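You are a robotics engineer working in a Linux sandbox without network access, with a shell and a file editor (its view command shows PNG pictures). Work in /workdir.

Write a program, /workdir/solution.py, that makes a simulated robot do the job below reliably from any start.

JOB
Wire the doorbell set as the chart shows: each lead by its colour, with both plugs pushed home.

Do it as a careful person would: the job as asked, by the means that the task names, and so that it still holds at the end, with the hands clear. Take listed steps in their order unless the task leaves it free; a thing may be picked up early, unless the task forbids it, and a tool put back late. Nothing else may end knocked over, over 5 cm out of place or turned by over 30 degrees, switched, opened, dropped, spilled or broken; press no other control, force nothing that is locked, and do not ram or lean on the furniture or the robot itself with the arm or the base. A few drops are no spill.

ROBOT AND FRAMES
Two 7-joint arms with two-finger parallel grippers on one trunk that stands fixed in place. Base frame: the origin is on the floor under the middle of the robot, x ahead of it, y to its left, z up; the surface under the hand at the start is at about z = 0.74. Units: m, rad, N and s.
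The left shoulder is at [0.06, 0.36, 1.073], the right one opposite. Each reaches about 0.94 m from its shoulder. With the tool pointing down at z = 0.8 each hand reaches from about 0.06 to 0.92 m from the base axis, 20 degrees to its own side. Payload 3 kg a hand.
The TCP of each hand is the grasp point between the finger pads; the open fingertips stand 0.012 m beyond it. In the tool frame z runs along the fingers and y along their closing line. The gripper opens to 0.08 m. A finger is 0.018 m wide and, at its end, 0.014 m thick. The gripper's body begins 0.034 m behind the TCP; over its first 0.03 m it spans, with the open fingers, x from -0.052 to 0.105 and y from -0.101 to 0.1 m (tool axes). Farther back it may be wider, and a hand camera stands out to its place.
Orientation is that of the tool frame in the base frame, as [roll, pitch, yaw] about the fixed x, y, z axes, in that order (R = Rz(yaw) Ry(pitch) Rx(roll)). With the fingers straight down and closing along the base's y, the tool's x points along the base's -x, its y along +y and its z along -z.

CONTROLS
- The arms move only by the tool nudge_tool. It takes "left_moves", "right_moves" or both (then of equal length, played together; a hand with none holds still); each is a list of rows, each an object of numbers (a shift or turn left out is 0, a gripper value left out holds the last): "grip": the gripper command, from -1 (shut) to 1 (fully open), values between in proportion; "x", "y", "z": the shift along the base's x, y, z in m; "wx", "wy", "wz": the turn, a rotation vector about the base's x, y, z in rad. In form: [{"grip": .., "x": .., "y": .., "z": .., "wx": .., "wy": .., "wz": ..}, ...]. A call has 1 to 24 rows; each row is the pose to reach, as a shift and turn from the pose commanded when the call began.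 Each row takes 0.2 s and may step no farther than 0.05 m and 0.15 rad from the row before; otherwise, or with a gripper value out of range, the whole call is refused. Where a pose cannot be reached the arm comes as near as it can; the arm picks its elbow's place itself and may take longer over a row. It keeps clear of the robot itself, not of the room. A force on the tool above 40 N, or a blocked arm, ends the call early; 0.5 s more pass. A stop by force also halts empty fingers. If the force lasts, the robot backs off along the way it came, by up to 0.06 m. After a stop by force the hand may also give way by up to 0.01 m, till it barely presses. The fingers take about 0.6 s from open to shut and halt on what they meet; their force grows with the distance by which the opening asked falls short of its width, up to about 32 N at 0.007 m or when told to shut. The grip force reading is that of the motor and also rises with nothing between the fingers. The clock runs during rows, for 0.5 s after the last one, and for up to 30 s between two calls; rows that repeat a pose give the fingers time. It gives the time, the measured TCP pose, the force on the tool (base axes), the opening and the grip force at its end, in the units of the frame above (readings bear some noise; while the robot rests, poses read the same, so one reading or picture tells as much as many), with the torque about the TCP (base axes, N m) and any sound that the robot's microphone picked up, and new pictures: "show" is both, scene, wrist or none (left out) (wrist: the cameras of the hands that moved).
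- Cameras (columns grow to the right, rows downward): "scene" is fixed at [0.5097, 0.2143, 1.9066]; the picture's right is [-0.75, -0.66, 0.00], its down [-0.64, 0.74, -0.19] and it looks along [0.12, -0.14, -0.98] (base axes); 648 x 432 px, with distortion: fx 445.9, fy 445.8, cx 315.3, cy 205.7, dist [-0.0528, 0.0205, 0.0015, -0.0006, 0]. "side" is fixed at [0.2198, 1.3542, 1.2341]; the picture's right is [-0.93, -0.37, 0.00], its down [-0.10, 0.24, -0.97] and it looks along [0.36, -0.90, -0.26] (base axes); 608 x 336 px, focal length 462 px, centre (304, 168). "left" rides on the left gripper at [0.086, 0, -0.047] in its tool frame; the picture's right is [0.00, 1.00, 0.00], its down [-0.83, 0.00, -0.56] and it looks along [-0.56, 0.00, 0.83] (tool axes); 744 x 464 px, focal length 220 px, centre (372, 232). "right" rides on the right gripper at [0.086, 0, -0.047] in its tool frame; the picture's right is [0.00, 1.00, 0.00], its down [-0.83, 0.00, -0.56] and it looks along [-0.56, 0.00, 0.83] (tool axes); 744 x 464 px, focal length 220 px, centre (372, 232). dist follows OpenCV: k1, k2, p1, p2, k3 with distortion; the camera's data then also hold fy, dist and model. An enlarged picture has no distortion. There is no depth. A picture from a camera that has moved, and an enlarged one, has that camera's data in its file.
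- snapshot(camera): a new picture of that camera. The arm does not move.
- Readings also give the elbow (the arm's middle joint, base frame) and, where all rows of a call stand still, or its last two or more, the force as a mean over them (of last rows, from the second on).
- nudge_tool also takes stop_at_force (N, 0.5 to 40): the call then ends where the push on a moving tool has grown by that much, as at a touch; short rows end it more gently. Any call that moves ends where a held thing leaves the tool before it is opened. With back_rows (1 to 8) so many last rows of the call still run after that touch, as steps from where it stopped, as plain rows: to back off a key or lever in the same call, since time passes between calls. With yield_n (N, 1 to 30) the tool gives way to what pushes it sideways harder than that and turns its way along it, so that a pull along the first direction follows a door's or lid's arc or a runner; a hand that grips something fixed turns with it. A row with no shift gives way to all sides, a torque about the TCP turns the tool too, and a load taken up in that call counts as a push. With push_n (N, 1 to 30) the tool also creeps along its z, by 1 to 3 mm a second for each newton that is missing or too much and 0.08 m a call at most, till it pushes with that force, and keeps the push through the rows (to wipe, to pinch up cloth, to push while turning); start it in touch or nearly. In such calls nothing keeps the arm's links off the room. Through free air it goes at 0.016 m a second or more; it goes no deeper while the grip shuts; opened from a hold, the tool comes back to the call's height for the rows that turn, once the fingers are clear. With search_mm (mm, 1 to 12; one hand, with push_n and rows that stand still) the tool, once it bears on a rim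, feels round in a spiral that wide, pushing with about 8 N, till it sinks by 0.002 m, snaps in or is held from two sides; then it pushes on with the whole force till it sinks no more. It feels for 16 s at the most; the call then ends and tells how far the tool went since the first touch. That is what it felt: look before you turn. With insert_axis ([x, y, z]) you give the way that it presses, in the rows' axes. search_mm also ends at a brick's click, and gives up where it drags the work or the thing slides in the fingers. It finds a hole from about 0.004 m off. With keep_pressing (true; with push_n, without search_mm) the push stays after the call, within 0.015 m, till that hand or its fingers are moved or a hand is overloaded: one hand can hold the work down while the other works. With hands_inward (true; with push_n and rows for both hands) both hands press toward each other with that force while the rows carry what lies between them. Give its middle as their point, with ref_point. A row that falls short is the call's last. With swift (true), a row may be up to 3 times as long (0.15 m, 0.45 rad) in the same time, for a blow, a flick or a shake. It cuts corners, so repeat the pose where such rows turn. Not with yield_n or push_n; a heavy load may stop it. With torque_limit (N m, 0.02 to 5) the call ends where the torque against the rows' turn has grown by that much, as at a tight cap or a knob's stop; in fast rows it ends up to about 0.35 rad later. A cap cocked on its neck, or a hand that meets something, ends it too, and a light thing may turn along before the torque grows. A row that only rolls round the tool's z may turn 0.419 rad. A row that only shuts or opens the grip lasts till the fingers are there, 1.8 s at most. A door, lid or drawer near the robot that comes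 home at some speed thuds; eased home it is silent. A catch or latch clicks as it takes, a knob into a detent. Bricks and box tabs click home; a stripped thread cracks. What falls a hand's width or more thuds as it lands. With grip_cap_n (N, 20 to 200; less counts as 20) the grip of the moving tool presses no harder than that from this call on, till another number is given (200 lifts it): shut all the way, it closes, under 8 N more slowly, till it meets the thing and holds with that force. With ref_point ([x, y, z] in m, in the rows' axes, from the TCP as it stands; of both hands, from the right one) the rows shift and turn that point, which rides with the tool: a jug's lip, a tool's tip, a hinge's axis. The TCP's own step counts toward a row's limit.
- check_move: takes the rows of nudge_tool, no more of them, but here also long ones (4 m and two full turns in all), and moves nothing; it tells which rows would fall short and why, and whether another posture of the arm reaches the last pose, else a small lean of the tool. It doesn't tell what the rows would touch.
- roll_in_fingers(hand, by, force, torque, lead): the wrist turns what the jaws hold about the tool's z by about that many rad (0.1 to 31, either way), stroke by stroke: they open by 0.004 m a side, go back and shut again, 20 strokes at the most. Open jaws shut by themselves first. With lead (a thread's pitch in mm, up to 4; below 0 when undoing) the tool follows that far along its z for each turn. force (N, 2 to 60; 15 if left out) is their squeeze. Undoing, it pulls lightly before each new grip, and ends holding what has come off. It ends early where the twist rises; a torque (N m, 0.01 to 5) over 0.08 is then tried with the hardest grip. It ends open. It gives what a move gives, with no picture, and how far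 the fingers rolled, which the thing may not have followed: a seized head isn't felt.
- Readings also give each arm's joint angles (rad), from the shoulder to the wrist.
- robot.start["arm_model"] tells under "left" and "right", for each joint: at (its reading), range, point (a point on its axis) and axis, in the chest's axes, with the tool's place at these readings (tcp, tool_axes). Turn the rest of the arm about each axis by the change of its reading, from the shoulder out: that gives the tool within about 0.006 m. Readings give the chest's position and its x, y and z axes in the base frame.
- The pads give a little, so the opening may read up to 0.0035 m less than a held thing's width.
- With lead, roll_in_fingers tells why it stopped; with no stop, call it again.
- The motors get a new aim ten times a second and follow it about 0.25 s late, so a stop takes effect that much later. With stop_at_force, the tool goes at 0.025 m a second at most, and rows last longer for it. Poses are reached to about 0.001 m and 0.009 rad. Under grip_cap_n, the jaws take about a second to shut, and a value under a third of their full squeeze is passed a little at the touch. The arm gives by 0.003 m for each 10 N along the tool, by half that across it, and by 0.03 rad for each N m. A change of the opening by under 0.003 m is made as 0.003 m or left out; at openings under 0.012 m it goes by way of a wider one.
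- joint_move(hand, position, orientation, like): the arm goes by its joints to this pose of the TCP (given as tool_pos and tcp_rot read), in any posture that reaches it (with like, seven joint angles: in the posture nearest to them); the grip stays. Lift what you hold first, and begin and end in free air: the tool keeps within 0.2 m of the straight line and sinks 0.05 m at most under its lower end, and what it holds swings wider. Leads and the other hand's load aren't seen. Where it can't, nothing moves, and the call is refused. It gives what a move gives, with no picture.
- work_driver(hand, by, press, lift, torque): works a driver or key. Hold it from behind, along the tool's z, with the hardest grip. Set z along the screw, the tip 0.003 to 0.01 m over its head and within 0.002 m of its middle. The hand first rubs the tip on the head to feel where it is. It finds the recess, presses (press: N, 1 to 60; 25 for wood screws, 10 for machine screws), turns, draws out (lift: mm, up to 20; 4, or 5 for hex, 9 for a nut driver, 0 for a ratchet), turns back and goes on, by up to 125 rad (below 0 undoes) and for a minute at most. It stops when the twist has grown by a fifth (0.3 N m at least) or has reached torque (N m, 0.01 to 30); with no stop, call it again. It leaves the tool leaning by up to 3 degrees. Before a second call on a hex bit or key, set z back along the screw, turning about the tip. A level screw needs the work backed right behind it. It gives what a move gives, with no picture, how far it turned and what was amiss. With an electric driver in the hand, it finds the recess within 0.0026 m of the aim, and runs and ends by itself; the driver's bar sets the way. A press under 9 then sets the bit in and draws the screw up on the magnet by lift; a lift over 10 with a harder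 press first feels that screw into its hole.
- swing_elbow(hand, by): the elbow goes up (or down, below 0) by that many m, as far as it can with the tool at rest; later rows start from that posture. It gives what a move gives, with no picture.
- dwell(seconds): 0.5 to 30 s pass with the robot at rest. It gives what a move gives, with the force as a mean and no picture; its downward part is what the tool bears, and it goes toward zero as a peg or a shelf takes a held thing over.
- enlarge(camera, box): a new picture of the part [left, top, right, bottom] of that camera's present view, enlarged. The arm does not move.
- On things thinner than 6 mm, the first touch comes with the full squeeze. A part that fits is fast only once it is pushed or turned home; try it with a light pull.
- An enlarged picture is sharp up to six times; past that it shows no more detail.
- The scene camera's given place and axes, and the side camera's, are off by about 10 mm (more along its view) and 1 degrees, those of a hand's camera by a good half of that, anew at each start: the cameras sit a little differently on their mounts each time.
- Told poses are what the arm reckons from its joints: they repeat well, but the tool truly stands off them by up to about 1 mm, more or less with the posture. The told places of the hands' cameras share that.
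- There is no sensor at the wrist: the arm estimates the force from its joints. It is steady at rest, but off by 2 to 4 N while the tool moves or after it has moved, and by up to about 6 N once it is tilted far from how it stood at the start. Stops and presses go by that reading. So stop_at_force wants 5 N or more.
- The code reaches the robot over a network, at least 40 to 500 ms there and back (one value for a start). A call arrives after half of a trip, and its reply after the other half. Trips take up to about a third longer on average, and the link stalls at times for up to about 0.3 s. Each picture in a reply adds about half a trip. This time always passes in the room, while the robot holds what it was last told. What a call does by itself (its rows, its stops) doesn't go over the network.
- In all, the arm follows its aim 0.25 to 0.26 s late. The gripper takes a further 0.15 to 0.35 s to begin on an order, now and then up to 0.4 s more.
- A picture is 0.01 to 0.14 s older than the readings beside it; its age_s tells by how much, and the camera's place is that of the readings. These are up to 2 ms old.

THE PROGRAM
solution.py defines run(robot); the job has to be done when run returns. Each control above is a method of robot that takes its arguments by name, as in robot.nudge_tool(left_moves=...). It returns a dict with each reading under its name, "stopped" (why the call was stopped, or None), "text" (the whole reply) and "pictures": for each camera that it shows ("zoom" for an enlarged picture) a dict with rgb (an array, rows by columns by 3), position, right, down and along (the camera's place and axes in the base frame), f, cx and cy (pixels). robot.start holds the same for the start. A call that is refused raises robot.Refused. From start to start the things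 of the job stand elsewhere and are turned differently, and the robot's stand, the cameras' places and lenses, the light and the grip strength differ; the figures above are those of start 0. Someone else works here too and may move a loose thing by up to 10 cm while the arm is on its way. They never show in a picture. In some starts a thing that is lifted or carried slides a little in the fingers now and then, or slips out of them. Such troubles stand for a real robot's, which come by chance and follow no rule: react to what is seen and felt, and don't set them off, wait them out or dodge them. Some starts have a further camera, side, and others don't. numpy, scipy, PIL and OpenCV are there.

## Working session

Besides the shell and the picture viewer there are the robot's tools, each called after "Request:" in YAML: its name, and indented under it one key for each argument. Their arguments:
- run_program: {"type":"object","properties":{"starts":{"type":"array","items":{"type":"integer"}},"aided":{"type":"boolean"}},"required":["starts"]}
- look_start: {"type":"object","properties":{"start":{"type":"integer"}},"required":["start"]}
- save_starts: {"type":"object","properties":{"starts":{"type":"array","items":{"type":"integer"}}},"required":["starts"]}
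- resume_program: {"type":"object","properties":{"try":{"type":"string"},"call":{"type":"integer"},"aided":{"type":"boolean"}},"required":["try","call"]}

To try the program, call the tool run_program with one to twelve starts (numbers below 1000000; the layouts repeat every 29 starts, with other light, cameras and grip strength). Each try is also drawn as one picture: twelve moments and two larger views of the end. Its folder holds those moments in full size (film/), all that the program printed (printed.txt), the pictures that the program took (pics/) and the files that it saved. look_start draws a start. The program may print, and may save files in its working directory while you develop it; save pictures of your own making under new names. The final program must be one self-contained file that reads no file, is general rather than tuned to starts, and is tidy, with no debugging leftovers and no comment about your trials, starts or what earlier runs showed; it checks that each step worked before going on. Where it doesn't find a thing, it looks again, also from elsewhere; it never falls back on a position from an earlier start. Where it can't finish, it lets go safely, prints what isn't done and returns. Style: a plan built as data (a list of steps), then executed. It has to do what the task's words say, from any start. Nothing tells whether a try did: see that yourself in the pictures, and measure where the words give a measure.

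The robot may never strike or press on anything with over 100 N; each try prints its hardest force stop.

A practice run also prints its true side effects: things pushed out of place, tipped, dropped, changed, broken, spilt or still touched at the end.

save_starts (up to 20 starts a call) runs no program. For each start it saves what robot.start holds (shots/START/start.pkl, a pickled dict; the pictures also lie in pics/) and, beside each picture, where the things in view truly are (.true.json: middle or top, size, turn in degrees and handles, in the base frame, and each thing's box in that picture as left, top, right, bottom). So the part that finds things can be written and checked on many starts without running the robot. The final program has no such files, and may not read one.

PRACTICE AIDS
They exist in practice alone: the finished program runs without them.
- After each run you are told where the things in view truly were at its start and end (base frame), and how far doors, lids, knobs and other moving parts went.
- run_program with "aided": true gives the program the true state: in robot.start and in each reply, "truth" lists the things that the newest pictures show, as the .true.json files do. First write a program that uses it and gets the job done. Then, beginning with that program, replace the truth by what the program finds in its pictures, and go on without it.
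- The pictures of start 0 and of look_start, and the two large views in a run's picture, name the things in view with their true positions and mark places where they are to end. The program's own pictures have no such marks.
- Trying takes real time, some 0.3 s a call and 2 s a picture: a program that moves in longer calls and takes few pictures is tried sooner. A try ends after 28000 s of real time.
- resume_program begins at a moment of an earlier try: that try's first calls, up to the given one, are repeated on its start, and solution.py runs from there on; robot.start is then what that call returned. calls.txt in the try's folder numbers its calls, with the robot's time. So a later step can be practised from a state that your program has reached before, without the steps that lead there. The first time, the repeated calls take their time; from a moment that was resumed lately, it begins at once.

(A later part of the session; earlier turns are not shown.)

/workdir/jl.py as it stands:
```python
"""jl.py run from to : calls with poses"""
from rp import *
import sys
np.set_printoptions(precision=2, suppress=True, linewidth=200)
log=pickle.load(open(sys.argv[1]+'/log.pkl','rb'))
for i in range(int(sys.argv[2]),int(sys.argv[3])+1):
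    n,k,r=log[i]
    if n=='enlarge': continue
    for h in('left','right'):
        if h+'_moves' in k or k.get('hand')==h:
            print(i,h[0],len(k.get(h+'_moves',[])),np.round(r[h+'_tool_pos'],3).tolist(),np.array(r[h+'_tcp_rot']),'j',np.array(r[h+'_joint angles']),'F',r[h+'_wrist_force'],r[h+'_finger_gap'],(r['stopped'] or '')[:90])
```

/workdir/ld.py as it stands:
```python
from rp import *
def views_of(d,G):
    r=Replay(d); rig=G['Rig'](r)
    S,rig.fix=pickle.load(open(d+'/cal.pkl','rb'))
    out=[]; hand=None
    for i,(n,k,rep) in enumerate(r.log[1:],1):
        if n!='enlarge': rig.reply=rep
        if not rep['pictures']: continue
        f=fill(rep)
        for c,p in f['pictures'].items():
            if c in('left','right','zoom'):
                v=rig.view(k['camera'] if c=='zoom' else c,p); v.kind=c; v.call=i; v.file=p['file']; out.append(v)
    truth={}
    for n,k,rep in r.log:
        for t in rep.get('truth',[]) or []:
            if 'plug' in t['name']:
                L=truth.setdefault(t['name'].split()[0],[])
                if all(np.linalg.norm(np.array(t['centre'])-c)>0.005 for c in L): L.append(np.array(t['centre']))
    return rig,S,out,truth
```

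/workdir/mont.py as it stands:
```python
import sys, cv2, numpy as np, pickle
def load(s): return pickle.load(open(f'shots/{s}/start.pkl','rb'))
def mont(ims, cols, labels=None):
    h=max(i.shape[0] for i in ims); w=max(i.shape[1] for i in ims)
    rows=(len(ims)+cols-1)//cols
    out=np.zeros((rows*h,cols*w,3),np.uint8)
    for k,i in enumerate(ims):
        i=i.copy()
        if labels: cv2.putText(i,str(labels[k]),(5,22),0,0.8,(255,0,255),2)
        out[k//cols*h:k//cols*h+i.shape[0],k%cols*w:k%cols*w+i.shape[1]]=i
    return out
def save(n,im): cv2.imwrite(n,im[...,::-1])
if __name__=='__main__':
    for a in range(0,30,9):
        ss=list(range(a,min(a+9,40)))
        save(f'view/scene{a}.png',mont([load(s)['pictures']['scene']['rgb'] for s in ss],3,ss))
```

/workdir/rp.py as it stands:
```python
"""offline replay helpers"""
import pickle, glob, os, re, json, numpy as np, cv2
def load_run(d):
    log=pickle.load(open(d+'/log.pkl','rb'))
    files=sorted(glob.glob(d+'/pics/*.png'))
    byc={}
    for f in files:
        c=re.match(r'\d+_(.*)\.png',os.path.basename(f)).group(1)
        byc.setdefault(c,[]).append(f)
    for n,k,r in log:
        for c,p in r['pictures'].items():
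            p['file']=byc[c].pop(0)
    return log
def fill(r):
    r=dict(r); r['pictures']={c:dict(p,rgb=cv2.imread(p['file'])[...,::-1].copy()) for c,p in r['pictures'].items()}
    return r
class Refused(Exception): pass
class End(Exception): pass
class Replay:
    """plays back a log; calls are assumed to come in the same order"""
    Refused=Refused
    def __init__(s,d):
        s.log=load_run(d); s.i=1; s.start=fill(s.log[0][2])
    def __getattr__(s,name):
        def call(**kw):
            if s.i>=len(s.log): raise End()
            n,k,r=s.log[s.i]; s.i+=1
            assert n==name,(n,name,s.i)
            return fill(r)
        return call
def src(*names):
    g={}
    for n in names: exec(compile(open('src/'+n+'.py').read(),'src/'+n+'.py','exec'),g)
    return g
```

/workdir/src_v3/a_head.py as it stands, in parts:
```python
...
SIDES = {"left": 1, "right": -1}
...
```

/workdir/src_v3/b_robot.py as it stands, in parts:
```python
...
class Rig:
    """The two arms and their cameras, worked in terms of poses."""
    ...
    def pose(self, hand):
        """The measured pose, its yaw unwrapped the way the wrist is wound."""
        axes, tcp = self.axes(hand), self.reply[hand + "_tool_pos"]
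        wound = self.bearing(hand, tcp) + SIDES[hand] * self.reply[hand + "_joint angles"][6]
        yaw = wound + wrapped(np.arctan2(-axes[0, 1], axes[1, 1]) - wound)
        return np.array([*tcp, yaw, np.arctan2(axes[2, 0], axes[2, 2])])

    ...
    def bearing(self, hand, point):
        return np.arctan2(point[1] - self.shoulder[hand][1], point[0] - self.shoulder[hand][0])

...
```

```bash
cd /workdir && cat t31.py t32.py t24.py t18.py; python t32.py | head -60
```

```text
from sv import *
import glob
np.set_printoptions(precision=2,suppress=True,linewidth=200)
rows=[]
for d in sorted(glob.glob('runs/01[12]_*')):
    log=pickle.load(open(d+'/log.pkl','rb')); S,_=pickle.load(open(d+'/cal.pkl','rb')); Y=S[:,1].mean()
    E=np.array([[r['right_elbow'][1]-Y,r['right_tool_pos'][1]-Y,r['left_elbow'][1]-Y] for n,k,r in log if 'right_elbow' in r])
    bl=[(i,r['stopped'][:30],round(r['right_elbow'][1]-Y,2)) for i,(n,k,r) in enumerate(log) if r.get('stopped') and 'blocked' in r['stopped']]
    print(d[5:],round(Y,2),round(S[0,0],2),E[:,0].min().round(2),E[:,1].min().round(2),E[:,2].max().round(2),bl)
    for n,k,r in log:
        if 'right_moves' in k and '012' in d:
            j=r['right_joint angles']; t=np.array(r['right_tool_pos'][:2])-[0.06,-0.36]; e=np.array(r['right_elbow'][:2])-[0.06,-0.36]
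            rows.append((j[6],(t[0]*e[1]-t[1]*e[0])/np.linalg.norm(t),r['right_tool_pos'][2]))
R=np.array(rows)
for lo in np.arange(-3,3,0.4):
    m=(R[:,0]>=lo)&(R[:,0]<lo+0.4)
    if m.any(): print(round(lo,1),m.sum(),np.percentile(R[m,1],[0,10,50,90,100]))
# wall foot in floor plane
ims=[]
for s in (1,3,17,2,6,21):
    st=load(s); p=st['pictures']['scene']
    xs,ys=np.meshgrid(np.arange(1.2,-0.4,-0.005),np.arange(0,-1.2,-0.005),indexing='ij')
    P=np.stack([xs,ys,0*xs],-1)-p['position']; Rm=np.column_stack([p['right'],p['down'],p['along']]); L=P@Rm
    uv=(L[...,:2]/L[...,2:]*p['f']+[p['cx'],p['cy']]).astype('f4'); im=cv2.remap(p['rgb'],uv,None,cv2.INTER_CUBIC)
    for y in (0.6,0.7,0.8,0.9): cv2.line(im,(int(y/0.005),200),(int(y/0.005),320),(255,0,255),1)
    ims.append(im)
save('view/a.png',mont(ims,6,(1,3,17,2,6,21)))
from sv import *
import glob
np.set_printoptions(precision=2,suppress=True,linewidth=200)
rows=[]
for d in sorted(glob.glob('runs/012_*')):
    log=pickle.load(open(d+'/log.pkl','rb')); rig=Rig(Replay(d))
    for n,k,r in log:
        for h,s in SIDES.items():
          if h+'_moves' in k:
            rig.reply=r; p=rig.pose(h); j=r[h+'_joint angles']; t=p[:2]-rig.shoulder[h][:2]; e=np.array(r[h+'_elbow'][:2])-rig.shoulder[h][:2]
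            if j[1]>-0.2: rows.append((s*(p[3]-rig.bearing(h,p)),s*(t[0]*e[1]-t[1]*e[0])/np.linalg.norm(t),p[2],(t@e)/(t@t),s,len(k[h+'_moves'])))
R=np.array(rows)
for lo in np.arange(-3.6,2,0.3):
    m=(R[:,0]>=lo)&(R[:,0]<lo+0.3)&(R[:,5]>3)
    print(round(lo,1),*[(int((m&q).sum()),np.percentile(R[m&q,1],[10,50,90,100]).round(2).tolist()) for q in (R[:,2]<0.9,R[:,2]>=0.9) if (m&q).any()], np.median(R[m,3]).round(2) if m.any() else '')
from mont import *
ims=[]
for s in range(29):
    st=load(s); p=st['pictures']['scene']
    res=0.0022
    xs,ys=np.meshgrid(np.arange(0.96,0.36,-res),np.arange(0.62,-0.58,-res),indexing='ij')
    P=np.stack([xs,ys,0*xs+0.745],-1)-p['position']
    R=np.column_stack([p['right'],p['down'],p['along']]); L=P@R
    uv=(L[...,:2]/L[...,2:]*p['f']+[p['cx'],p['cy']]).astype('f4')
    ims.append(cv2.remap(p['rgb'],uv,None,cv2.INTER_CUBIC))
save('view/a.png',mont(ims[:15],3,range(15))); save('view/b.png',mont(ims[15:],3,range(15,29)))
from rp import *
import sys
for d in sorted(glob.glob(f'runs/{sys.argv[1]}_*'),key=lambda s:int(s.split('start')[1])):
    log=pickle.load(open(d+'/log.pkl','rb')); S,_=pickle.load(open(d+'/cal.pkl','rb'))
    for i,(n,k,r) in enumerate(log):
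        s=r.get('stopped') or ''
        if s and 'changed by as much' not in s and 'sank' not in s and n!='enlarge':
            h='left' if '(left' in s else 'right'
            print(d[-7:],i,{a:b for a,b in k.items() if 'moves' not in a and a!='show'},s[:75],(np.array(r[h+'_tool_pos'])-[S[:,0].mean(),S[:,1].mean(),0.74]).round(3),np.round(r[h+'_tcp_rot'][1:],2))
        elif n!='enlarge' and 'out of reach' in r['text']: 
            print(d[-7:],i,'reach',[l for l in r['text'].splitlines() if 'out of reach' in l][0][:4],[l for l in r['text'].splitlines() if 'out of reach' in l][0][-90:]) if len(sys.argv)>2 else 0
-3.6 (17, [0.22, 0.23, 0.25, 0.27]) (1, [0.24, 0.24, 0.24, 0.24]) 0.36
-3.3 (61, [0.08, 0.22, 0.26, 0.31]) 0.35
-3.0 (45, [-0.05, 0.23, 0.26, 0.32]) (10, [0.12, 0.18, 0.2, 0.24]) 0.3
-2.7 (57, [0.04, 0.21, 0.27, 0.32]) (13, [0.01, 0.16, 0.19, 0.24]) 0.32
-2.4 (49, [-0.01, 0.21, 0.29, 0.3]) (14, [0.04, 0.14, 0.22, 0.3]) 0.32
-2.1 (38, [-0.02, 0.05, 0.2, 0.27]) (8, [0.19, 0.2, 0.22, 0.25]) 0.38
-1.8 (44, [-0.02, 0.07, 0.21, 0.22]) (2, [0.02, 0.06, 0.11, 0.12]) 0.4
-1.5 (64, [-0.02, 0.12, 0.17, 0.2]) (1, [0.14, 0.14, 0.14, 0.14]) 0.39
-1.2 (103, [-0.03, 0.07, 0.17, 0.23]) (3, [0.03, 0.11, 0.17, 0.19]) 0.38
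-0.9 (128, [-0.03, 0.06, 0.22, 0.27]) (4, [0.12, 0.15, 0.2, 0.22]) 0.38
-0.6 (133, [-0.03, 0.13, 0.22, 0.28]) (374, [-0.04, 0.03, 0.13, 0.2]) 0.29
-0.3 (301, [-0.03, 0.04, 0.17, 0.26]) (777, [-0.04, 0.03, 0.11, 0.23]) 0.38
-0.0 (655, [-0.06, 0.01, 0.13, 0.23]) (712, [-0.0, 0.06, 0.13, 0.21]) 0.39
0.3 (688, [-0.08, -0.0, 0.09, 0.2]) (292, [-0.08, 0.02, 0.14, 0.2]) 0.39
0.6 (105, [-0.12, 0.08, 0.16, 0.2]) (10, [-0.01, 0.06, 0.1, 0.11]) 0.38
0.9 (60, [-0.01, 0.05, 0.13, 0.17]) (6, [0.02, 0.07, 0.12, 0.12]) 0.38
1.2 (74, [-0.07, 0.03, 0.09, 0.18]) (2, [0.07, 0.08, 0.09, 0.09]) 0.4
1.5 (55, [-0.08, -0.0, 0.1, 0.12]) (3, [-0.13, 0.02, 0.02, 0.02]) 0.4
1.8 (6, [-0.07, -0.04, 0.03, 0.06]) 0.42
```

```bash
cd /workdir && python t18.py 012 | head -60; cat sv.py
```

```text
_start0 251 {} stopped in row 4 (left hand): the force on the tool passed its limit at 40  [-0.012  0.36   0.042] [ 0.33 -3.14]
_start1 40 {} stopped in row 22 (right hand): the arm was blocked; the commanded pose is  [-0.231 -0.527  0.094] [ 0.01 -0.58]
_start1 59 {} stopped in row 5 (right hand): the arm was blocked (forearm on something ou [-0.257 -0.583  0.032] [-0.   -0.45]
_start3 16 {'stop_at_force': 6} stopped in row 6 (right hand): the force on the tool passed its limit at 40 [-0.281 -0.403  0.012] [-0.   -2.08]
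_start3 181 {} stopped in row 4 (left hand): the force on the tool passed its limit at 40  [-0.012  0.22   0.045] [0.32 3.14]
_start4 411 {} stopped in row 4 (right hand): the force on the tool passed its limit at 40 [-0.013 -0.359  0.043] [ 0.33 -3.14]
_start5 15 {'stop_at_force': 9} stopped in row 4 (right hand): the force on the tool passed its limit at 40 [-0.065 -0.333  0.028] [0.   2.52]
start17 71 {} stopped in row 22 (right hand): the arm was blocked (forearm on something o [-0.233 -0.53   0.09 ] [-0.01 -0.66]
start17 90 {} stopped in row 5 (right hand): the arm was blocked (forearm on something ou [-0.237 -0.524  0.037] [ 0.35 -0.3 ]
start17 256 {'stop_at_force': 9} stopped in row 3 (left hand): the force on the tool passed its limit at 40  [-0.072  0.318  0.036] [ 0.2  -2.22]
start23 326 {'stop_at_force': 6} stopped in row 6 (right hand): the force on the tool passed its limit at 40 [-0.251 -0.589  0.012] [-0.   -3.04]
"""sv.py run[:from:to] ... : top-down composites of the surveys between calls"""
from ld import *
from mont import *
import sys
G=src('a_head','b_robot','c_sockets','d_bench','e_plugs'); globals().update(G)
def views_at(d,calls):
    log=load_run(d); r=Replay(d); rig=Rig(r); S,rig.fix=pickle.load(open(d+'/cal.pkl','rb')); out={}
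    for i,(n,k,rep) in enumerate(log):
        if n not in('enlarge','snapshot','check_move'): rig.reply=rep
        if i in calls and rep['pictures']:
            out[i]=[rig.view(k['camera'] if c=='zoom' else c,p) for c,p in fill(rep)['pictures'].items() if c in('left','right','zoom')]
    return rig,S,out
def surveys(d):
    log=load_run(d); c=[i for i,(n,k,r) in enumerate(log) if i>6 and len(r['pictures'])==2 and abs(r['left_tcp_rot'][1])>0.25 and abs(r['left_tool_pos'][2]-0.94)<0.01]
    return [(a,b) for a,b in zip(c,c[1:]) if b==a+1 and log[b][2]['left_tool_pos'][1]>log[a][2]['left_tool_pos'][1]+0.1]
def top(vs,S,res=0.0018):
    X=S[:,0].mean();Y=S[:,1].mean()
    P=grid(np.arange(X+0.1,X-0.35,-res),np.arange(Y+0.72,Y-0.72,-res),0.745)
    a=np.array([v.sample(v.rgb,P) for v in vs]); dist=np.array([np.abs(P[...,1]-v.origin[1]) for v in vs])
    return np.take_along_axis(a,np.argmin(dist,0)[None,...,None],0)[0].astype('u1')
if __name__=='__main__':
    ims=[];labs=[]
    for arg in sys.argv[1:]:
        d,*r=arg.split(':'); d='runs/'+d.replace('_','_start'); lo,hi=(map(int,r) if r else (0,9999))
        sv=[p for p in surveys(d) if lo<=p[1]<=hi]
        rig,S,out=views_at(d,[c for p in sv for c in p])
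        for a,b in sv: ims.append(top(out[a]+out[b],S)); labs.append(f'{d.split("start")[1]}:{b}')
    save('view/a.png',mont(ims,2,labs))
```

```bash
cd /workdir && cat > t33.py <<'E'
from sv import *
import glob
np.set_printoptions(precision=2,suppress=True,linewidth=200)
rows=[]
for d in sorted(glob.glob('runs/012_*')):
    log=pickle.load(open(d+'/log.pkl','rb')); rig=Rig(Replay(d)); last={}
    for n,k,r in log:
        if 'left_elbow' not in r: continue
        for h,s in SIDES.items():
            rig.reply=r; p=rig.pose(h); j=r[h+'_joint angles']; t=p[:2]-rig.shoulder[h][:2]; e=np.array(r[h+'_elbow'][:2])-rig.shoulder[h][:2]
            cur=(s*(p[3]-rig.bearing(h,p)),s*(t[0]*e[1]-t[1]*e[0])/np.linalg.norm(t),s*j[6],s*p[1],np.linalg.norm(t),p[4])
            if h in last and h+'_moves' in k and j[1]>-0.2: rows.append((*last[h],*cur,s))
            last[h]=cur
print(log[0][2]['arm_model']['right']['range'], log[0][2]['arm_model']['left']['range'][-1])
R=np.array(rows); dy=R[:,6]-R[:,0]; ds=R[:,7]-R[:,1]
m0=(np.abs(R[:,1])<0.06)&(R[:,0]>-0.9)&(np.abs(dy)>0.3)
for lo in np.arange(-3.6,2,0.4):
    m=m0&(R[:,6]>=lo)&(R[:,6]<lo+0.4)
    if m.any(): print(round(lo,1),m.sum(),'swivel',np.percentile(R[m,7],[0,10,50,90,100]),'q7',np.percentile(R[m,8],[0,50,100]))
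m=(np.abs(ds)>0.05)
A=np.column_stack([dy,R[:,9]-R[:,3],R[:,10]-R[:,4],R[:,11]-R[:,5],0*dy+1]); k=(R[:,0]>-1.8)&(R[:,6]>-1.8)
c=np.linalg.lstsq(A[k],ds[k],rcond=None)[0]; print(c,np.std(ds[k]),np.std(ds[k]-A[k]@c))
print(R[k&(ds>0.1)][:25])
E
python t33.py; for s in 0 3 4 5 17 23; do grep -ih "hardest" runs/012_start$s/*.txt | head -1; done; ls runs/012_start0; python jl.py 012_0 248 253 | cut -c1-260
```

```text
[[-2.86234, 2.86234], [-1.72788, 1.72788], [-2.86234, 2.86234], [0.10472, 3.03687], [-2.86234, 2.86234], [-0.57596, 3.12414], [-3.64774, 2.07694]] [-3.64774, 2.07694]
-3.2 1 swivel [0.06 0.06 0.06 0.06 0.06] q7 [-2.81 -2.81 -2.81]
-2.8 1 swivel [0.07 0.07 0.07 0.07 0.07] q7 [-2.39 -2.39 -2.39]
-2.4 2 swivel [0.01 0.01 0.02 0.04 0.04] q7 [-1.95 -1.87 -1.8 ]
-2.0 6 swivel [-0.03 -0.02  0.    0.07  0.1 ] q7 [-2.5  -1.91  1.69]
-1.6 14 swivel [-0.01 -0.    0.04  0.11  0.12] q7 [-1.52  1.08  1.37]
-1.2 27 swivel [-0.04 -0.    0.02  0.08  0.1 ] q7 [-1.26 -0.72  1.15]
-0.8 65 swivel [-0.07 -0.04  0.    0.04  0.12] q7 [-0.86  0.34  0.67]
-0.4 385 swivel [-0.09 -0.04  0.    0.03  0.15] q7 [-0.77  0.07  0.55]
-0.0 415 swivel [-0.09 -0.    0.04  0.09  0.11] q7 [-0.92 -0.2   1.42]
0.4 68 swivel [-0.14 -0.04  0.01  0.07  0.09] q7 [-1.1   0.37  1.16]
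0.8 11 swivel [-0.03  0.    0.02  0.04  0.04] q7 [-1.24  1.14  1.26]
1.2 11 swivel [-0.    0.01  0.03  0.08  0.09] q7 [-1.72 -1.59  1.48]
1.6 4 swivel [-0.01 -0.01  0.03  0.04  0.04] q7 [-1.83 -1.76  1.64]
[-0.04 -0.11 -0.09  0.    0.  ] 0.02464689494952321 0.019671080338860256
[[ 0.34  0.01 -1.43  0.2   0.49  0.5   0.21  0.12 -2.07  0.23  0.61  0.8  -1.  ]
 [ 0.34  0.01  1.42  0.2   0.49  0.5   0.22  0.12  2.07  0.22  0.61  0.8   1.  ]
 [ 0.33  0.02 -1.44  0.2   0.49  0.5   0.05  0.15 -2.06  0.33  0.58  0.8  -1.  ]
 [ 0.33  0.01  1.43  0.2   0.49  0.5   0.24  0.12  2.07  0.22  0.61  0.8   1.  ]
 [-0.25  0.1   0.1   0.52  0.66 -0.3  -1.65  0.22 -0.97 -0.01  0.56 -0.01  1.  ]
 [-0.25  0.11  0.14  0.52  0.66 -0.3  -1.58  0.21 -0.93  0.1   0.61  0.    1.  ]
 [ 0.33  0.01  1.42  0.2   0.49  0.5   0.48  0.13  2.07  0.08  0.61  0.8   1.  ]
 [ 0.33  0.02 -1.43  0.2   0.49  0.5   0.07  0.16 -2.06  0.32  0.55  0.8  -1.  ]
 [ 0.33  0.01  1.41  0.2   0.49  0.5   0.31  0.11  2.07  0.17  0.62  0.8   1.  ]
 [ 0.34  0.01 -1.4   0.2   0.49  0.49  0.22  0.13 -2.07  0.23  0.61  0.81 -1.  ]
 [ 0.34  0.02 -1.44  0.2   0.49  0.5   0.06  0.18 -2.06  0.33  0.49  0.8  -1.  ]
 [-1.54 -0.09  1.92  0.5   0.32 -0.   -1.55  0.03  1.41  0.53  0.38  0.   -1.  ]
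 [ 0.34  0.01  1.41  0.2   0.49  0.5   0.52  0.17  2.06  0.07  0.58  0.8   1.  ]
 [ 0.33  0.02 -1.44  0.2   0.49  0.5   0.06  0.18 -2.05  0.33  0.5   0.8  -1.  ]
 [ 1.57 -0.11 -1.89  0.27  0.46  0.32  0.01  0.01 -0.17  0.35  0.56  0.34 -1.  ]
 [ 1.58 -0.11 -1.85  0.35  0.49  0.33  0.02  0.01 -0.29  0.35  0.57  0.34 -1.  ]
 [ 0.33  0.02 -1.43  0.2   0.49  0.5   0.06  0.15 -2.02  0.33  0.59  0.8  -1.  ]
 [ 0.34  0.01 -1.42  0.2   0.49  0.5   0.21  0.12 -2.07  0.23  0.62  0.8  -1.  ]
 [-0.17  0.14  0.27  0.47  0.65 -0.3  -0.85  0.25 -0.11  0.01  0.53 -0.    1.  ]
 [ 0.33  0.02 -1.41  0.2   0.49  0.5   0.18  0.18 -2.07  0.27  0.5   0.8  -1.  ]
 [ 0.74 -0.18  0.4   0.17  0.5   0.35  0.33 -0.05  0.42  0.37  0.39  0.35  1.  ]]
cal.pkl
calls.txt
dev.txt
film
film.png
log.pkl
pics
printed.txt
solution.pyTraceback (most recent call last):
  File "/workdir/jl.py", line 5, in <module>
    log=pickle.load(open(sys.argv[1]+'/log.pkl','rb'))
                    ~~~~^^^^^^^^^^^^^^^^^^^^^^^^^^^^^
FileNotFoundError: [Errno 2] No such file or directory: '012_0/log.pkl'
```

```bash
cd /workdir && cat jl.py; python jl.py runs/012_start0 249 253 | cut -c1-300; python - <<'E'
import pickle,glob,numpy as np
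log=pickle.load(open('runs/012_start0/log.pkl','rb'))
print(log[251][1]); print(log[251][2]['text'][:900])
for d in glob.glob('runs/012_*'):
    log=pickle.load(open(d+'/log.pkl','rb'))
    out=[]
    for i,(n,k,r) in enumerate(log):
        for h in('left','right'):
            m=k.get(h+'_moves')
            if m and len(m)==4 and set(m[-1])=={'x','grip'}:
                out.append((round(log[i-1][2][h+'_wrist_force'][0]),round(m[-1]['x']*1e3,1),'STOP' if r['stopped'] else ''))
    print(d[-7:],' '.join(f'{a}/{b}{c}' for a,b,c in out))
E
```

```text
"""jl.py run from to : calls with poses"""
from rp import *
import sys
np.set_printoptions(precision=2, suppress=True, linewidth=200)
log=pickle.load(open(sys.argv[1]+'/log.pkl','rb'))
for i in range(int(sys.argv[2]),int(sys.argv[3])+1):
    n,k,r=log[i]
    if n=='enlarge': continue
    for h in('left','right'):
        if h+'_moves' in k or k.get('hand')==h:
            print(i,h[0],len(k.get(h+'_moves',[])),np.round(r[h+'_tool_pos'],3).tolist(),np.array(r[h+'_tcp_rot']),'j',np.array(r[h+'_joint angles']),'F',r[h+'_wrist_force'],r[h+'_finger_gap'],(r['stopped'] or '')[:90])
250 l 13 [0.758, 0.33, 0.78] [-3.14  0.32 -3.14] j [-0.3   0.84  0.33  1.76 -0.72  0.31  0.55] F [-22.9, 1.0, 3.7] 0.0154 
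251 l 4 [0.766, 0.33, 0.782] [-3.14  0.33 -3.14] j [-0.3   0.85  0.33  1.74 -0.71  0.31  0.54] F [0.1, -0.5, 1.7] 0.0304 stopped in row 4 (left hand): the force on the tool passed its limit at 40 N (the readings
252 l 6 [0.765, 0.33, 0.88] [ 3.14  0.33 -3.14] j [-0.38  0.66  0.44  1.81 -0.6   0.45  0.45] F [-0.6, -0.4, 1.0] 0.0304 
253 l 11 [0.696, 0.17, 0.94] [ 3.14 -0.29 -3.14] j [-0.17  0.76  0.61  1.39 -0.31  1.4   0.46] F [1.7, -2.0, 1.6] 0.0304 
253 r 11 [0.696, -0.23, 0.939] [-3.14 -0.3  -3.14] j [-0.35  0.75  0.72  1.46 -0.39  1.4   0.42] F [-0.1, -0.8, -0.6] 0.0298 
{'left_moves': [{'x': 0.0}, {'x': 0.0}, {'x': 0.0}, {'x': 0.0, 'grip': -0.25}]}
time_s: 570.1
left_tool_pos: [0.7655, 0.3302, 0.782]
left_tcp_rot: [-3.136, 0.333, -3.136]
left_wrist_force: [0.1, -0.5, 1.7]
left_mean force: [-20.78, 0.96, 4.1]
left_ft_torque: [0.02, 0.12, 0.12]
left_finger_gap: 0.0304
left_gripper_force: 0.1
left_joint angles: [-0.298, 0.852, 0.325, 1.742, -0.714, 0.307, 0.541]
left_elbow: [0.3437, 0.42, 1.2219]
right_tool_pos: [0.6401, -0.5795, 1.0297]
right_tcp_rot: [-3.137, 0.0, -3.14]
right_wrist_force: [1.5, -0.1, -1.1]
right_mean force: [1.07, -0.17, -1.4]
right_ft_torque: [-0.02, 0.17, 0.08]
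right_finger_gap: 0.0298
right_gripper_force: 0.1
right_joint angles: [-1.019, 0.326, 0.726, 1.841, -0.25, 1.063, -0.199]
right_elbow: [0.1899, -0.467, 1.353]
left joints allow a turn about the tool's z of: [4.363, -2.618]
chest position: [0.0, -0.0, 1.0728]
chest axes: [[1.0, 0.0, 0.0], [0.0, 1.0, 0.0], [0.0, 0.0, 1.0]]
stops so far: 1, the hardest at 40 
_start7 -2/2.5 -1/2.5 -1/2.6 -1/2.5 -2/2.4 -18/0.0 -2/2.4 -3/2.2 0/2.7 -2/2.4 -2/2.5 -2/2.4 0/2.6 0/2.7 -4/2.2 -2/2.4
start23 -2/2.3 1/2.9 -5/2.0 0/2.7 -3/2.3 -1/2.5 -19/0.0 -20/0.0 2/3.0 1/2.9 2/3.0 3/3.0 2/2.9 3/3.0 0/2.6 -5/2.0 2/2.9 3/3.0 1/2.8 4/3.0 1/2.8 2/3.0 -2/2.5 -5/1.9
start20 -3/2.2 -3/2.3 -3/2.3 -2/2.5 -2/2.3 -19/0.0 -1/2.5 -1/2.5 -1/2.5 -1/2.6 -1/2.6 -2/2.4 -3/2.3 -4/2.1 -1/2.6 -2/2.4 0/2.6 -3/2.2 -6/1.8 -4/2.1 -1/2.6 -1/2.5 0/2.7 -3/2.3
_start4 -2/2.4 -4/2.2 -1/2.6 -2/2.4 -2/2.4 -2/2.4 -1/2.5 -3/2.3 -20/0.0 -2/2.5 1/2.9 -1/2.6 -21/0.0 2/3.0 0/2.7 -2/2.4 -22/0.0STOP -4/2.1 0/2.7 -20/0.0 1/2.8 -2/2.4 0/2.7 -1/2.6
_start3 -1/2.5 0/2.6 -19/0.0STOP -1/2.6 0/2.7 -1/2.6 -4/2.1 -1/2.5 -3/2.3 -23/0.0 0/2.7 0/2.7 0/2.7 -1/2.6 -1/2.5 1/2.8
start11 0/2.6 -1/2.6 -20/0.0 -1/2.5 -21/0.0 -1/2.5 -21/0.0 -1/2.6 -2/2.4 -21/0.0 2/3.0 0/2.7 -22/0.0 0/2.7 -1/2.6 3/3.0
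_start1 -2/2.4 -1/2.5 -1/2.5 -2/2.4 -4/2.2 -3/2.3 0/2.7 1/2.8 0/2.6 0/2.7 0/2.7 -1/2.6 -2/2.3 -5/1.9 -2/2.4 -24/0.0
start17 0/2.7 -4/2.1 -1/2.5 0/2.6 -3/2.2 -7/1.7 -2/2.4 -3/2.3 -3/2.2 -4/2.1 1/2.8 -1/2.5 -5/2.0 -4/2.0 -3/2.2 -3/2.3 2/3.0 -1/2.5 -4/2.1 -5/2.0 -3/2.2 -3/2.3 1/2.8 2/3.0
_start0 -3/2.2 -2/2.4 -2/2.4 -1/2.5 -23/0.0STOP -1/2.5 -20/0.0 -2/2.3 -1/2.5 -1/2.6 -1/2.5 -2/2.3 0/2.7 -1/2.5 0/2.7 -3/2.2
_start5 -1/2.6 -3/2.3 -2/2.5 -3/2.3 -3/2.3 -2/2.4 -5/2.0 -2/2.4 -6/1.8 -2/2.3 -3/2.3 -3/2.3 -4/2.1 -2/2.4 -4/2.1 -1/2.6
start27 -1/2.5 2/3.0 1/2.8 -1/2.5 -19/0.0 0/2.8 -4/2.1 -3/2.3 -6/1.9 -2/2.4 -2/2.4 -3/2.2 -2/2.4 1/2.9 4/3.0 2/3.0
_start8 -4/2.1 -3/2.3 -2/2.4 -4/2.1 -2/2.5 -1/2.6 -4/2.1 -3/2.2 -4/2.1 -3/2.2 -26/0.0 -4/2.1 -3/2.3 -1/2.5 -1/2.6 -2/2.4 -5/1.9 -4/2.2 -4/2.1 -2/2.4 -2/2.3 0/2.7 -1/2.6 -1/2.5
```

```bash
cd /workdir && python - <<'E'
import pickle,glob,numpy as np
for d in sorted(glob.glob('runs/012_*')):
    log=pickle.load(open(d+'/log.pkl','rb'))
    t=[l for n,k,r in log for l in r.get('text','').splitlines() if 'stops so far' in l]
    print(d[-7:],t[-1])
E
for s in 4 8; do echo == $s; grep -E '# |FAIL|pop|GAVE' runs/012_start$s/dev.txt | cut -c1-190 | sed -n '1,60p'; done
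```

```text
_start0 stops so far: 1, the hardest at 40 N
_start1 stops so far: 2
== 4
[8] # haul green t=24 [ 0.52  -0.578  1.445] 7.9 right 0.0 [ 0.001 -0.004] -1.4 [0.555 0.097 1.2  ]
[27] # haul green t=72 [ 0.461 -0.163  1.276] 0.1 left 0.0 [ 0.    -0.002] 5.0 [ 0.604  0.34  -0.8  ]
[44] # haul red t=118 [ 0.608 -0.457  1.93 ] 0.1 right 0.0 [0.001 0.001] -1.6 [ 0.549 -0.49   1.05 ]
[62] # haul white t=161 [ 0.485  0.249 -1.655] 0.4 left 0.0 [-0.001  0.001] 4.5 [ 0.544  0.12  -1.05 ]
[82] # haul blue t=214 [ 0.659  0.147 -1.731] 2.7 left 0.35 [ 0.    -0.006] 1.8 [ 0.544 -0.1   -1.05 ]
[100] # blue 5 t=256 [ 0.537 -0.114 -1.399] 4.3 left ends [0 0] -1.6 0.0 [ 0.549 -0.23  -1.399]
[117] # blue 5 t=301 [ 0.548 -0.228 -1.505] 1.5 right sides [0.008 0.   ] 0 0.2 [ 0.549 -0.305 -1.105]
[132] # blue 1 t=338 [ 0.512 -0.283 -1.378] 1.2 right sides [-0.009  0.   ] 0 0.33 None
[149] # blue 5 t=377 [ 0.62  -0.331 -0.991] 7.7 right ends [0 0] 1.6 0.3 [ 0.549 -0.38  -1.391]
[156] FAIL the fingers met something on their way down
[159] # blue 5 t=401 [ 0.62  -0.33  -0.993] 8.3 right cable [ 0.005 -0.034] 1.0 0.0 [ 0.549 -0.38  -1.393]
[168] carried None 0.0027 [0.2, 0.9, 0.0] ['heard: snap', 'heard: pop']
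[173] # blue 5 t=433 [ 0.583 -0.426 -0.606] -0.1 right sides [-0.005  0.   ] 0 0.25 None
[183] carried None 0.0141 [-2.3, 0.4, -0.8] ['heard: snap', 'heard: pop']
[191] # white 6 t=476 [ 0.582  0.143 -1.055] 0.9 left sides [-0.005  0.   ] 0 0.33 None
[207] # white 2 t=511 [ 0.508  0.099 -0.694] 3.6 right sides [-0.005  0.   ] 0 0.25 None
[226] # green 7 t=563 [ 0.594  0.356 -1.114] 1.3 left sides [-0.005  0.   ] 0 0.33 None
[242] # green 4 t=597 [0.596 0.222 0.036] 3.4 left sides [-0.005  0.   ] 0 0.25 None
[256] FAIL the plug did not snap in
[263] # green 4 t=649 [ 0.541 -0.101 -0.748] -3.7 right sides [-0.005  0.   ] 0 0.25 None
[280] # red 0 t=685 [ 0.598 -0.527  1.005] 0.5 right sides [-0.005  0.   ] 0 0.33 None
[296] # red 3 t=720 [ 0.526 -0.485  0.514] 3.4 right sides [-0.005  0.   ] 0 0.25 None
[314] # press 0 t=758 right
[322] # press 1 t=774 right
[326] FAIL the lead is not squarely between the fingers
[328] # press 2 t=784 right
[335] # press 3 t=796 right
[342] # press 4 t=809 right
[349] # press 5 t=821 right
[356] # press 6 t=833 left
[364] # press 7 t=850 left
[373] # blue 1 t=868 [ 0.63  -0.325 -1.194] 4.7 right ends [0 0] 1.6 0.3 [ 0.549 -0.355 -1.194]
[387] # blue 1 t=899 [ 0.551 -0.355 -1.569] -3.9 right sides [-0.005  0.   ] 0 0.33 None
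[404] # press 0 t=936 right
[412] # press 1 t=951 right
[419] # press 2 t=963 right
[426] # press 3 t=976 right
[433] # press 4 t=988 right
[440] # press 5 t=1000 right
[447] # press 6 t=1012 left
[455] # press 7 t=1029 left
== 8
[8] # haul green t=24 [ 0.512 -0.336  1.077] 1.2 left 0.35 [0.002 0.001] 4.7 [ 0.604  0.39  -0.8  ]
[27] # haul red t=76 [ 0.598 -0.51   1.52 ] 0.1 right 0.0 [0.001 0.003] 1.5 [ 0.549 -0.44   1.05 ]
[33] FAIL the right hand cannot reach there
[37] # haul red t=102 [ 0.598 -0.51   1.525] 1.1 right 0.0 [ 0.001 -0.001] -1.4 [ 0.549 -0.44   1.05 ]
[55] # haul white t=142 [ 0.52   0.232 -1.717] 7.3 left 0.35 [-0.     0.002] 7.8 [ 0.524  0.17  -1.2  ]
[73] # drag blue t=184 [0.512 0.12  4.913] 2.7 left cable 0.0 [ 0.472 -0.04   4.968]
[91] # haul blue t=230 [ 0.451  0.15  -0.764] 0.1 left 0.0 [0.    0.001] 1.9 [ 0.544 -0.05  -1.05 ]
[109] # haul white t=270 [ 0.562  0.272 -1.374] 0.9 left 0.0 [0.003 0.007] 7.2 [ 0.564  0.17  -1.05 ]
[127] # blue 5 t=311 [ 0.582 -0.005 -1.152] 1.4 right sides [-0.009  0.   ] 0 0.25 None
[144] # blue 1 t=348 [ 0.545 -0.059 -0.732] 2.7 right sides [-0.005  0.   ] 0 0.33 None
[161] # white 2 t=386 [ 0.572  0.204 -0.646] 3.8 left sides [-0.005  0.   ] 0 0.25 None
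[179] # white 6 t=426 [0.634 0.2   0.85 ] 7.3 right cable [-0.067  0.002] 0.0 0.2 [0.529 0.195 1.65 ]
[195] # white 6 t=465 [0.531 0.193 1.735] -2.9 right sides [-0.005  0.   ] 0 0.33 None
[213] # green 7 t=506 [ 0.609  0.437 -0.154] 1.7 left sides [-0.005  0.   ] 0 0.33 None
[229] # green 4 t=538 [0.643 0.35  1.359] 10.6 left cable [-0.071  0.045] 4.5 0.0 [0.569 0.37  1.359]
[238] carried None 0.0023 [0.2, -0.4, 0.0] ['heard: snap', 'heard: pop']
[243] # green 4 t=566 [0.647 0.35  0.824] 6.0 left ends [0 0] -1.6 0.3 [0.509 0.37  1.224]
[252] carried None 0.0289 [0.0, -1.0, -0.2] ['heard: snap', 'heard: pop']
[257] # green 4 t=595 [0.498 0.303 0.732] 4.6 left sides [-0.005  0.   ] 0 0.25 None
[267] carried None 0.014 [-1.7, 0.6, 0.2] ['heard: snap', 'heard: pop']
[275] # red 0 t=633 [ 0.591 -0.468  1.02 ] 0.4 right sides [-0.005  0.   ] 0 0.33 None
[291] # red 3 t=665 [ 0.49  -0.417  0.945] 3.1 right sides [-0.005  0.   ] 0 0.25 None
[309] # press 0 t=703 right
[317] # press 1 t=718 right
[324] # press 2 t=730 right
[331] # press 3 t=741 right
[338] # press 4 t=753 right
[345] # press 5 t=764 left
[353] # press 6 t=781 left
[360] # press 7 t=793 left
[364] FAIL the lead is not squarely between the fingers
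[368] # green 7 t=808 [0.538 0.3   2.269] 4.6 left sides [0 0] 3.1 0.2 [0.509 0.295 1.069]
[382] # green 7 t=840 [0.517 0.289 2.042] 2.7 left cable [-0.057  0.005] -0.5 0.0 [0.549 0.27  0.842]
[397] # green 7 t=874 [0.514 0.277 2.042] 2.9 left cable [-0.047  0.001] 2.8 0.0 [0.549 0.32  1.642]
[412] # green 7 t=907 [0.56  0.316 1.883] 4.2 left cable [-0.079  0.019] -0.4 0.0 [0.509 0.245 1.083]
[427] # green 7 t=940 [0.474 0.26  2.079] 0.1 left sides [0 0] 3.1 0.2 [0.569 0.22  0.879]
[443] # green 7 t=974 [0.582 0.229 1.494] 1.8 left ends [0 0] -1.6 0.0 [0.469 0.27  1.094]
[457] # green 7 t=1001 [0.495 0.267 2.232] 1.7 left sides [0 0] 3.1 0.2 [0.469 0.22  1.032]
[471] # green 7 t=1033 [0.479 0.235 1.896] 0.4 left sides [0 0] 3.1 0.2 [0.569 0.17  0.696]
[487] # green 7 t=1067 [0.588 0.191 1.454] 1.8 left ends [0 0] -1.6 0.0 [0.529 0.195 0.654]
[501] # green 7 t=1096 [0.539 0.222 1.672] 1.4 left sides [0 0] 3.1 0.2 [0.549 0.32  1.272]
[515] # green 7 t=1127 [0.552 0.318 1.876] 4.4 left cable [-0.048  0.004] 2.7 0.0 [0.469 0.17  3.076]
[531] # green 7 t=1160 [0.477 0.185 3.036] -2.9 left sides [-0.005  0.   ] 0 0.33 None
[549] # press 0 t=1202 right
[557] # press 1 t=1217 right
[564] # press 2 t=1229 right
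[571] # press 3 t=1241 right
[578] # press 4 t=1253 right
[585] # press 5 t=1265 left
[593] # press 6 t=1282 left
[600] # press 7 t=1294 leftTraceback (most recent call last):
  File "<stdin>", line 5, in <module>
IndexError: list index out of range
```

```bash
cd /workdir && cat > t34.py <<'E'
from mont import *
import sys
ims=[]; ss=list(map(int,sys.argv[1:]))
for s in ss:
    st=load(s); p=st['pictures']['scene']
    import json,glob
    T=json.load(open(glob.glob(f'shots/{s}/pics/*scene.true.json')[0]))
    if s==ss[0]: print(str(T)[:600])
    res=0.002
    xs,ys=np.meshgrid(np.arange(0.88,0.33,-res),np.arange(0.62,-0.58,-res),indexing='ij')
    P=np.stack([xs,ys,0*xs+0.745],-1)-p['position']
    R=np.column_stack([p['right'],p['down'],p['along']]); L=P@R
    uv=(L[...,:2]/L[...,2:]*p['f']+[p['cx'],p['cy']]).astype('f4')
    ims.append(cv2.remap(p['rgb'],uv,None,cv2.INTER_CUBIC))
save('view/a.png',mont(ims,3,ss))
E
python t34.py 0 3 5 11 13 17 20 22 23 26 28 8
```

```text
{'time_s': 0.0, 'things': [{'name': 'green lead', 'centre': [0.745, -0.171, 0.767], 'corners': [[0.769, -0.266, 0.801], [0.729, -0.041, 0.747], [0.687, -0.069, 0.747], [0.744, -0.273, 0.767]], 'top_z': 0.816, 'box': [308, 88, 362, 166]}, {'name': 'green plug', 'centre': [0.675, -0.05, 0.747], 'size': [0.015, 0.015, 0.05], 'yaw': 40.0, 'tilt': 90, 'foot_top_z': [0.74, 0.755], 'box': [323, 166, 330, 183]}, {'name': 'green plug', 'centre': [0.717, -0.022, 0.747], 'size': [0.015, 0.015, 0.05], 'yaw': 39.0, 'tilt': 90, 'foot_top_z': [0.74, 0.755], 'box': [305, 164, 312, 181]}, {'name': 'white lead'
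```

View /workdir/view/a.png

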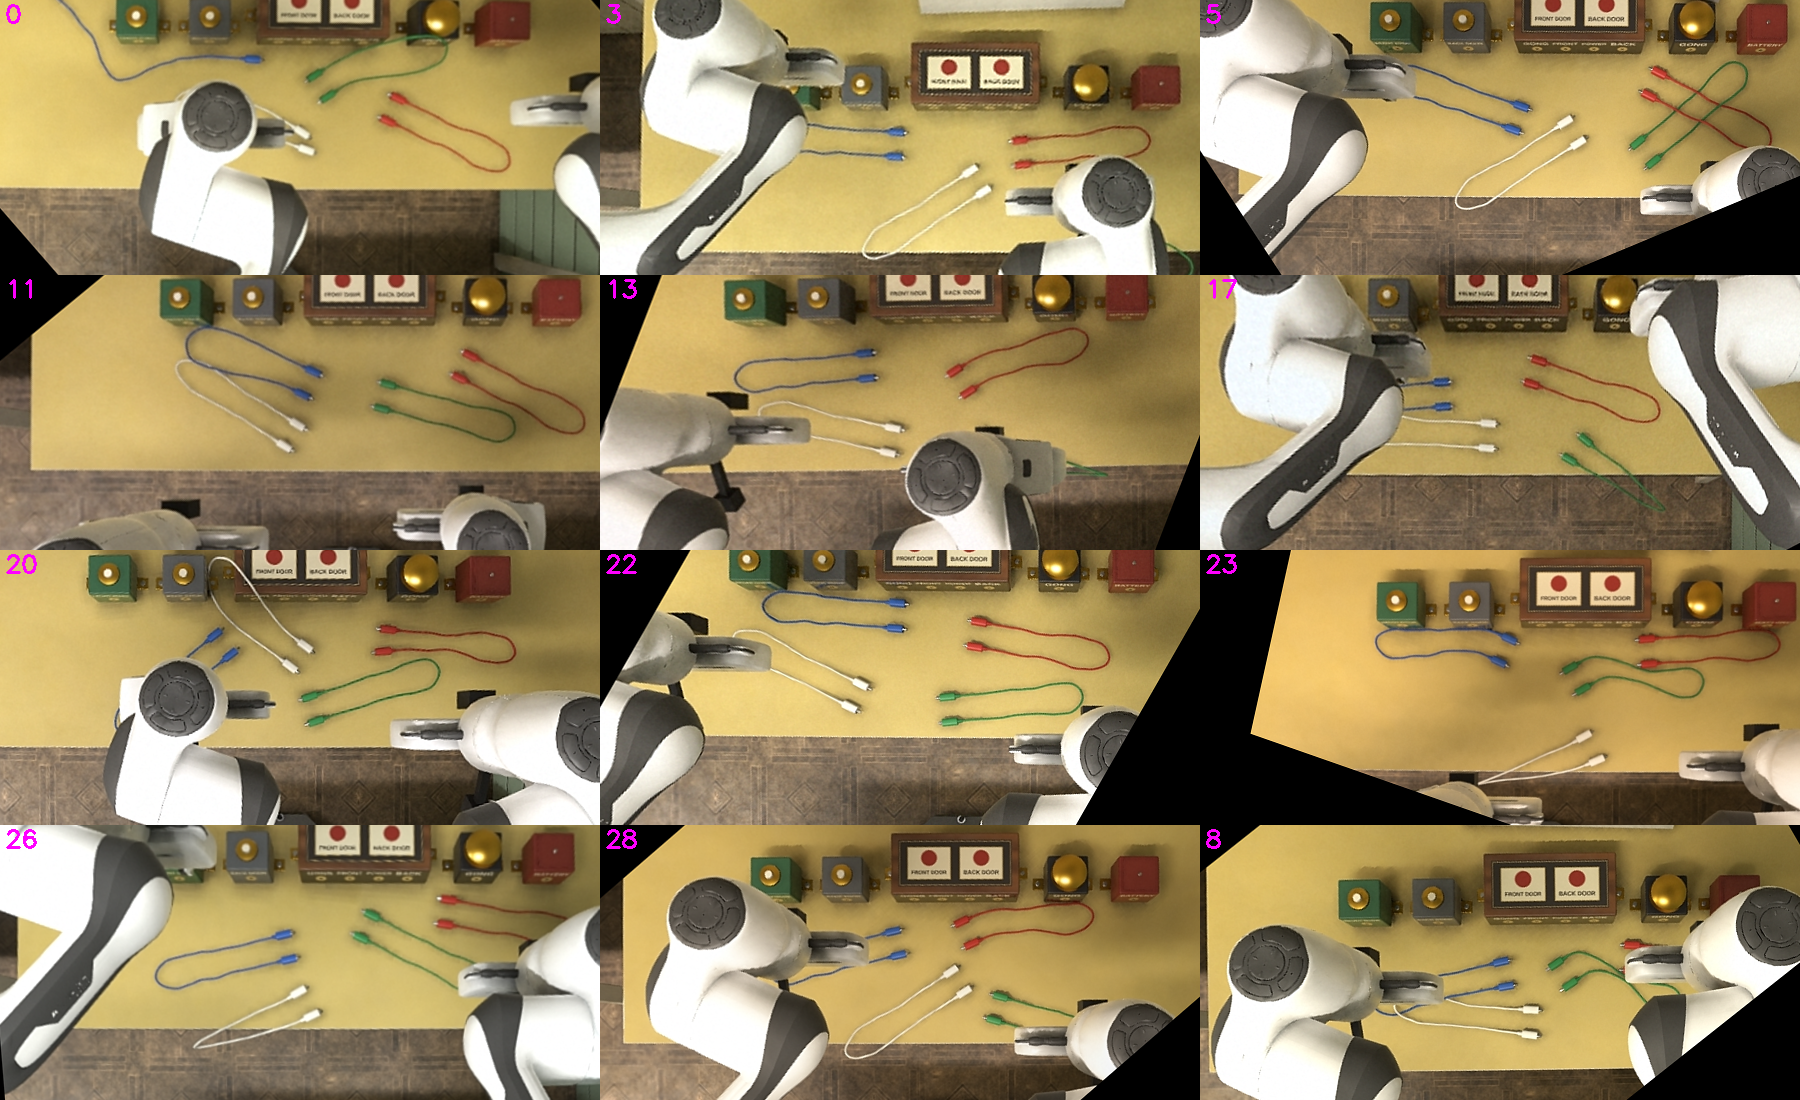

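```bash
cd /workdir && for d in runs/012_*; do echo -n "${d##*start}: "; grep -E 'lies|# (haul|drag)' $d/dev.txt | python -c "
import sys,re
out=[];last=None
for l in sys.stdin:
    if '#' in l:
        w=l.split(); last=w[2][0].upper()+w[3][0]; out.append(last)
    elif last and l.split()[2][0]==last[1]:
        v=re.findall(r'[-\d.]+|inf',l.split('[',2)[2]); out[-1]+='(%.0f,%.1f,%.0f)'%(float(v[0])*100,float(v[1]),float(v[3])*1000); last=None
print(' '.join(out))"; done; grep -cE '^\[[0-9]+\] # (red|blue|green|white) .*\]$' runs/012_*/dev.txt | tr '\n' ' '
```

```text
0: Dg Hg(8,0.3,113) Hr(6,0.0,102) Hw(9,0.1,106) Db Hb(10,0.3,87)
1: Hg(7,0.2,84) Hr Hr Hr(7,0.1,80) Dw Hw Hw Dw Hw(7,0.6,96) Hb(4,0.2,65) Dg(9,0.6,44)
11: Hg(62,0.1,91) Hg(5,0.1,100) Hr(6,0.4,39) Hw(2,0.5,30) Hb Hb(3,0.1,33)
17: Dg Dg Hr Hr Hr(8,0.6,69) Hw(7,0.0,84) Hb Hb(4,0.2,61) Hw(8,0.1,83)
20: Hg(56,0.4,126) Hg(5,0.0,95) Hr(11,1.1,68) Dw Dw Dw Hb(6,0.0,104)
23: Hg(52,0.5,52) Hg(5,0.4,46) Hr(5,0.1,42) Dw Hw(5,0.1,88) Db Hb(5,0.5,34) Hw(4,0.0,75) Hr(13,0.4,130) Hr(4,0.1,58)
27: Hg(80,0.5,76) Hg(6,0.1,58) Hr(3,0.2,46) Hw(6,0.1,119) Hb(5,0.1,95) Hw(8,0.2,136) Hr(6,0.3,76)
3: Dg Hg(42,0.2,77) Hg(10,0.4,83) Hr(5,0.1,87) Hw(7,0.6,40) Hb(3,0.2,46)
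4: Hg(30,2.2,84) Hg(6,0.3,62) Hr(6,0.2,79) Hw(4,0.1,81) Hb(4,0.3,33)
5: Hg Hg(49,0.4,48) Hg(7,0.1,88) Hr(7,0.1,102) Hw(4,0.2,68) Hb(5,0.1,68) Hr(8,0.1,68)
7: Hg(7,0.3,49) Hr(6,0.2,50) Dw Hw(6,0.2,103) Hb(11,0.3,143)
8: Hg(5,0.7,57) Hr Hr(6,0.0,111) Hw(3,0.1,35) Db Hb(6,0.1,62) Hw(8,0.4,45)
runs/012_start0/dev.txt:3 runs/012_start1/dev.txt:1 runs/012_start11/dev.txt:6 runs/012_start17/dev.txt:2 runs/012_start20/dev.txt:3 runs/012_start23/dev.txt:5 runs/012_start27/dev.txt:3 runs/012_start3/dev.txt:5 runs/012_start4/dev.txt:5 runs/012_start5/dev.txt:4 runs/012_start7/dev.txt:3 runs/012_start8/dev.txt:14 
```

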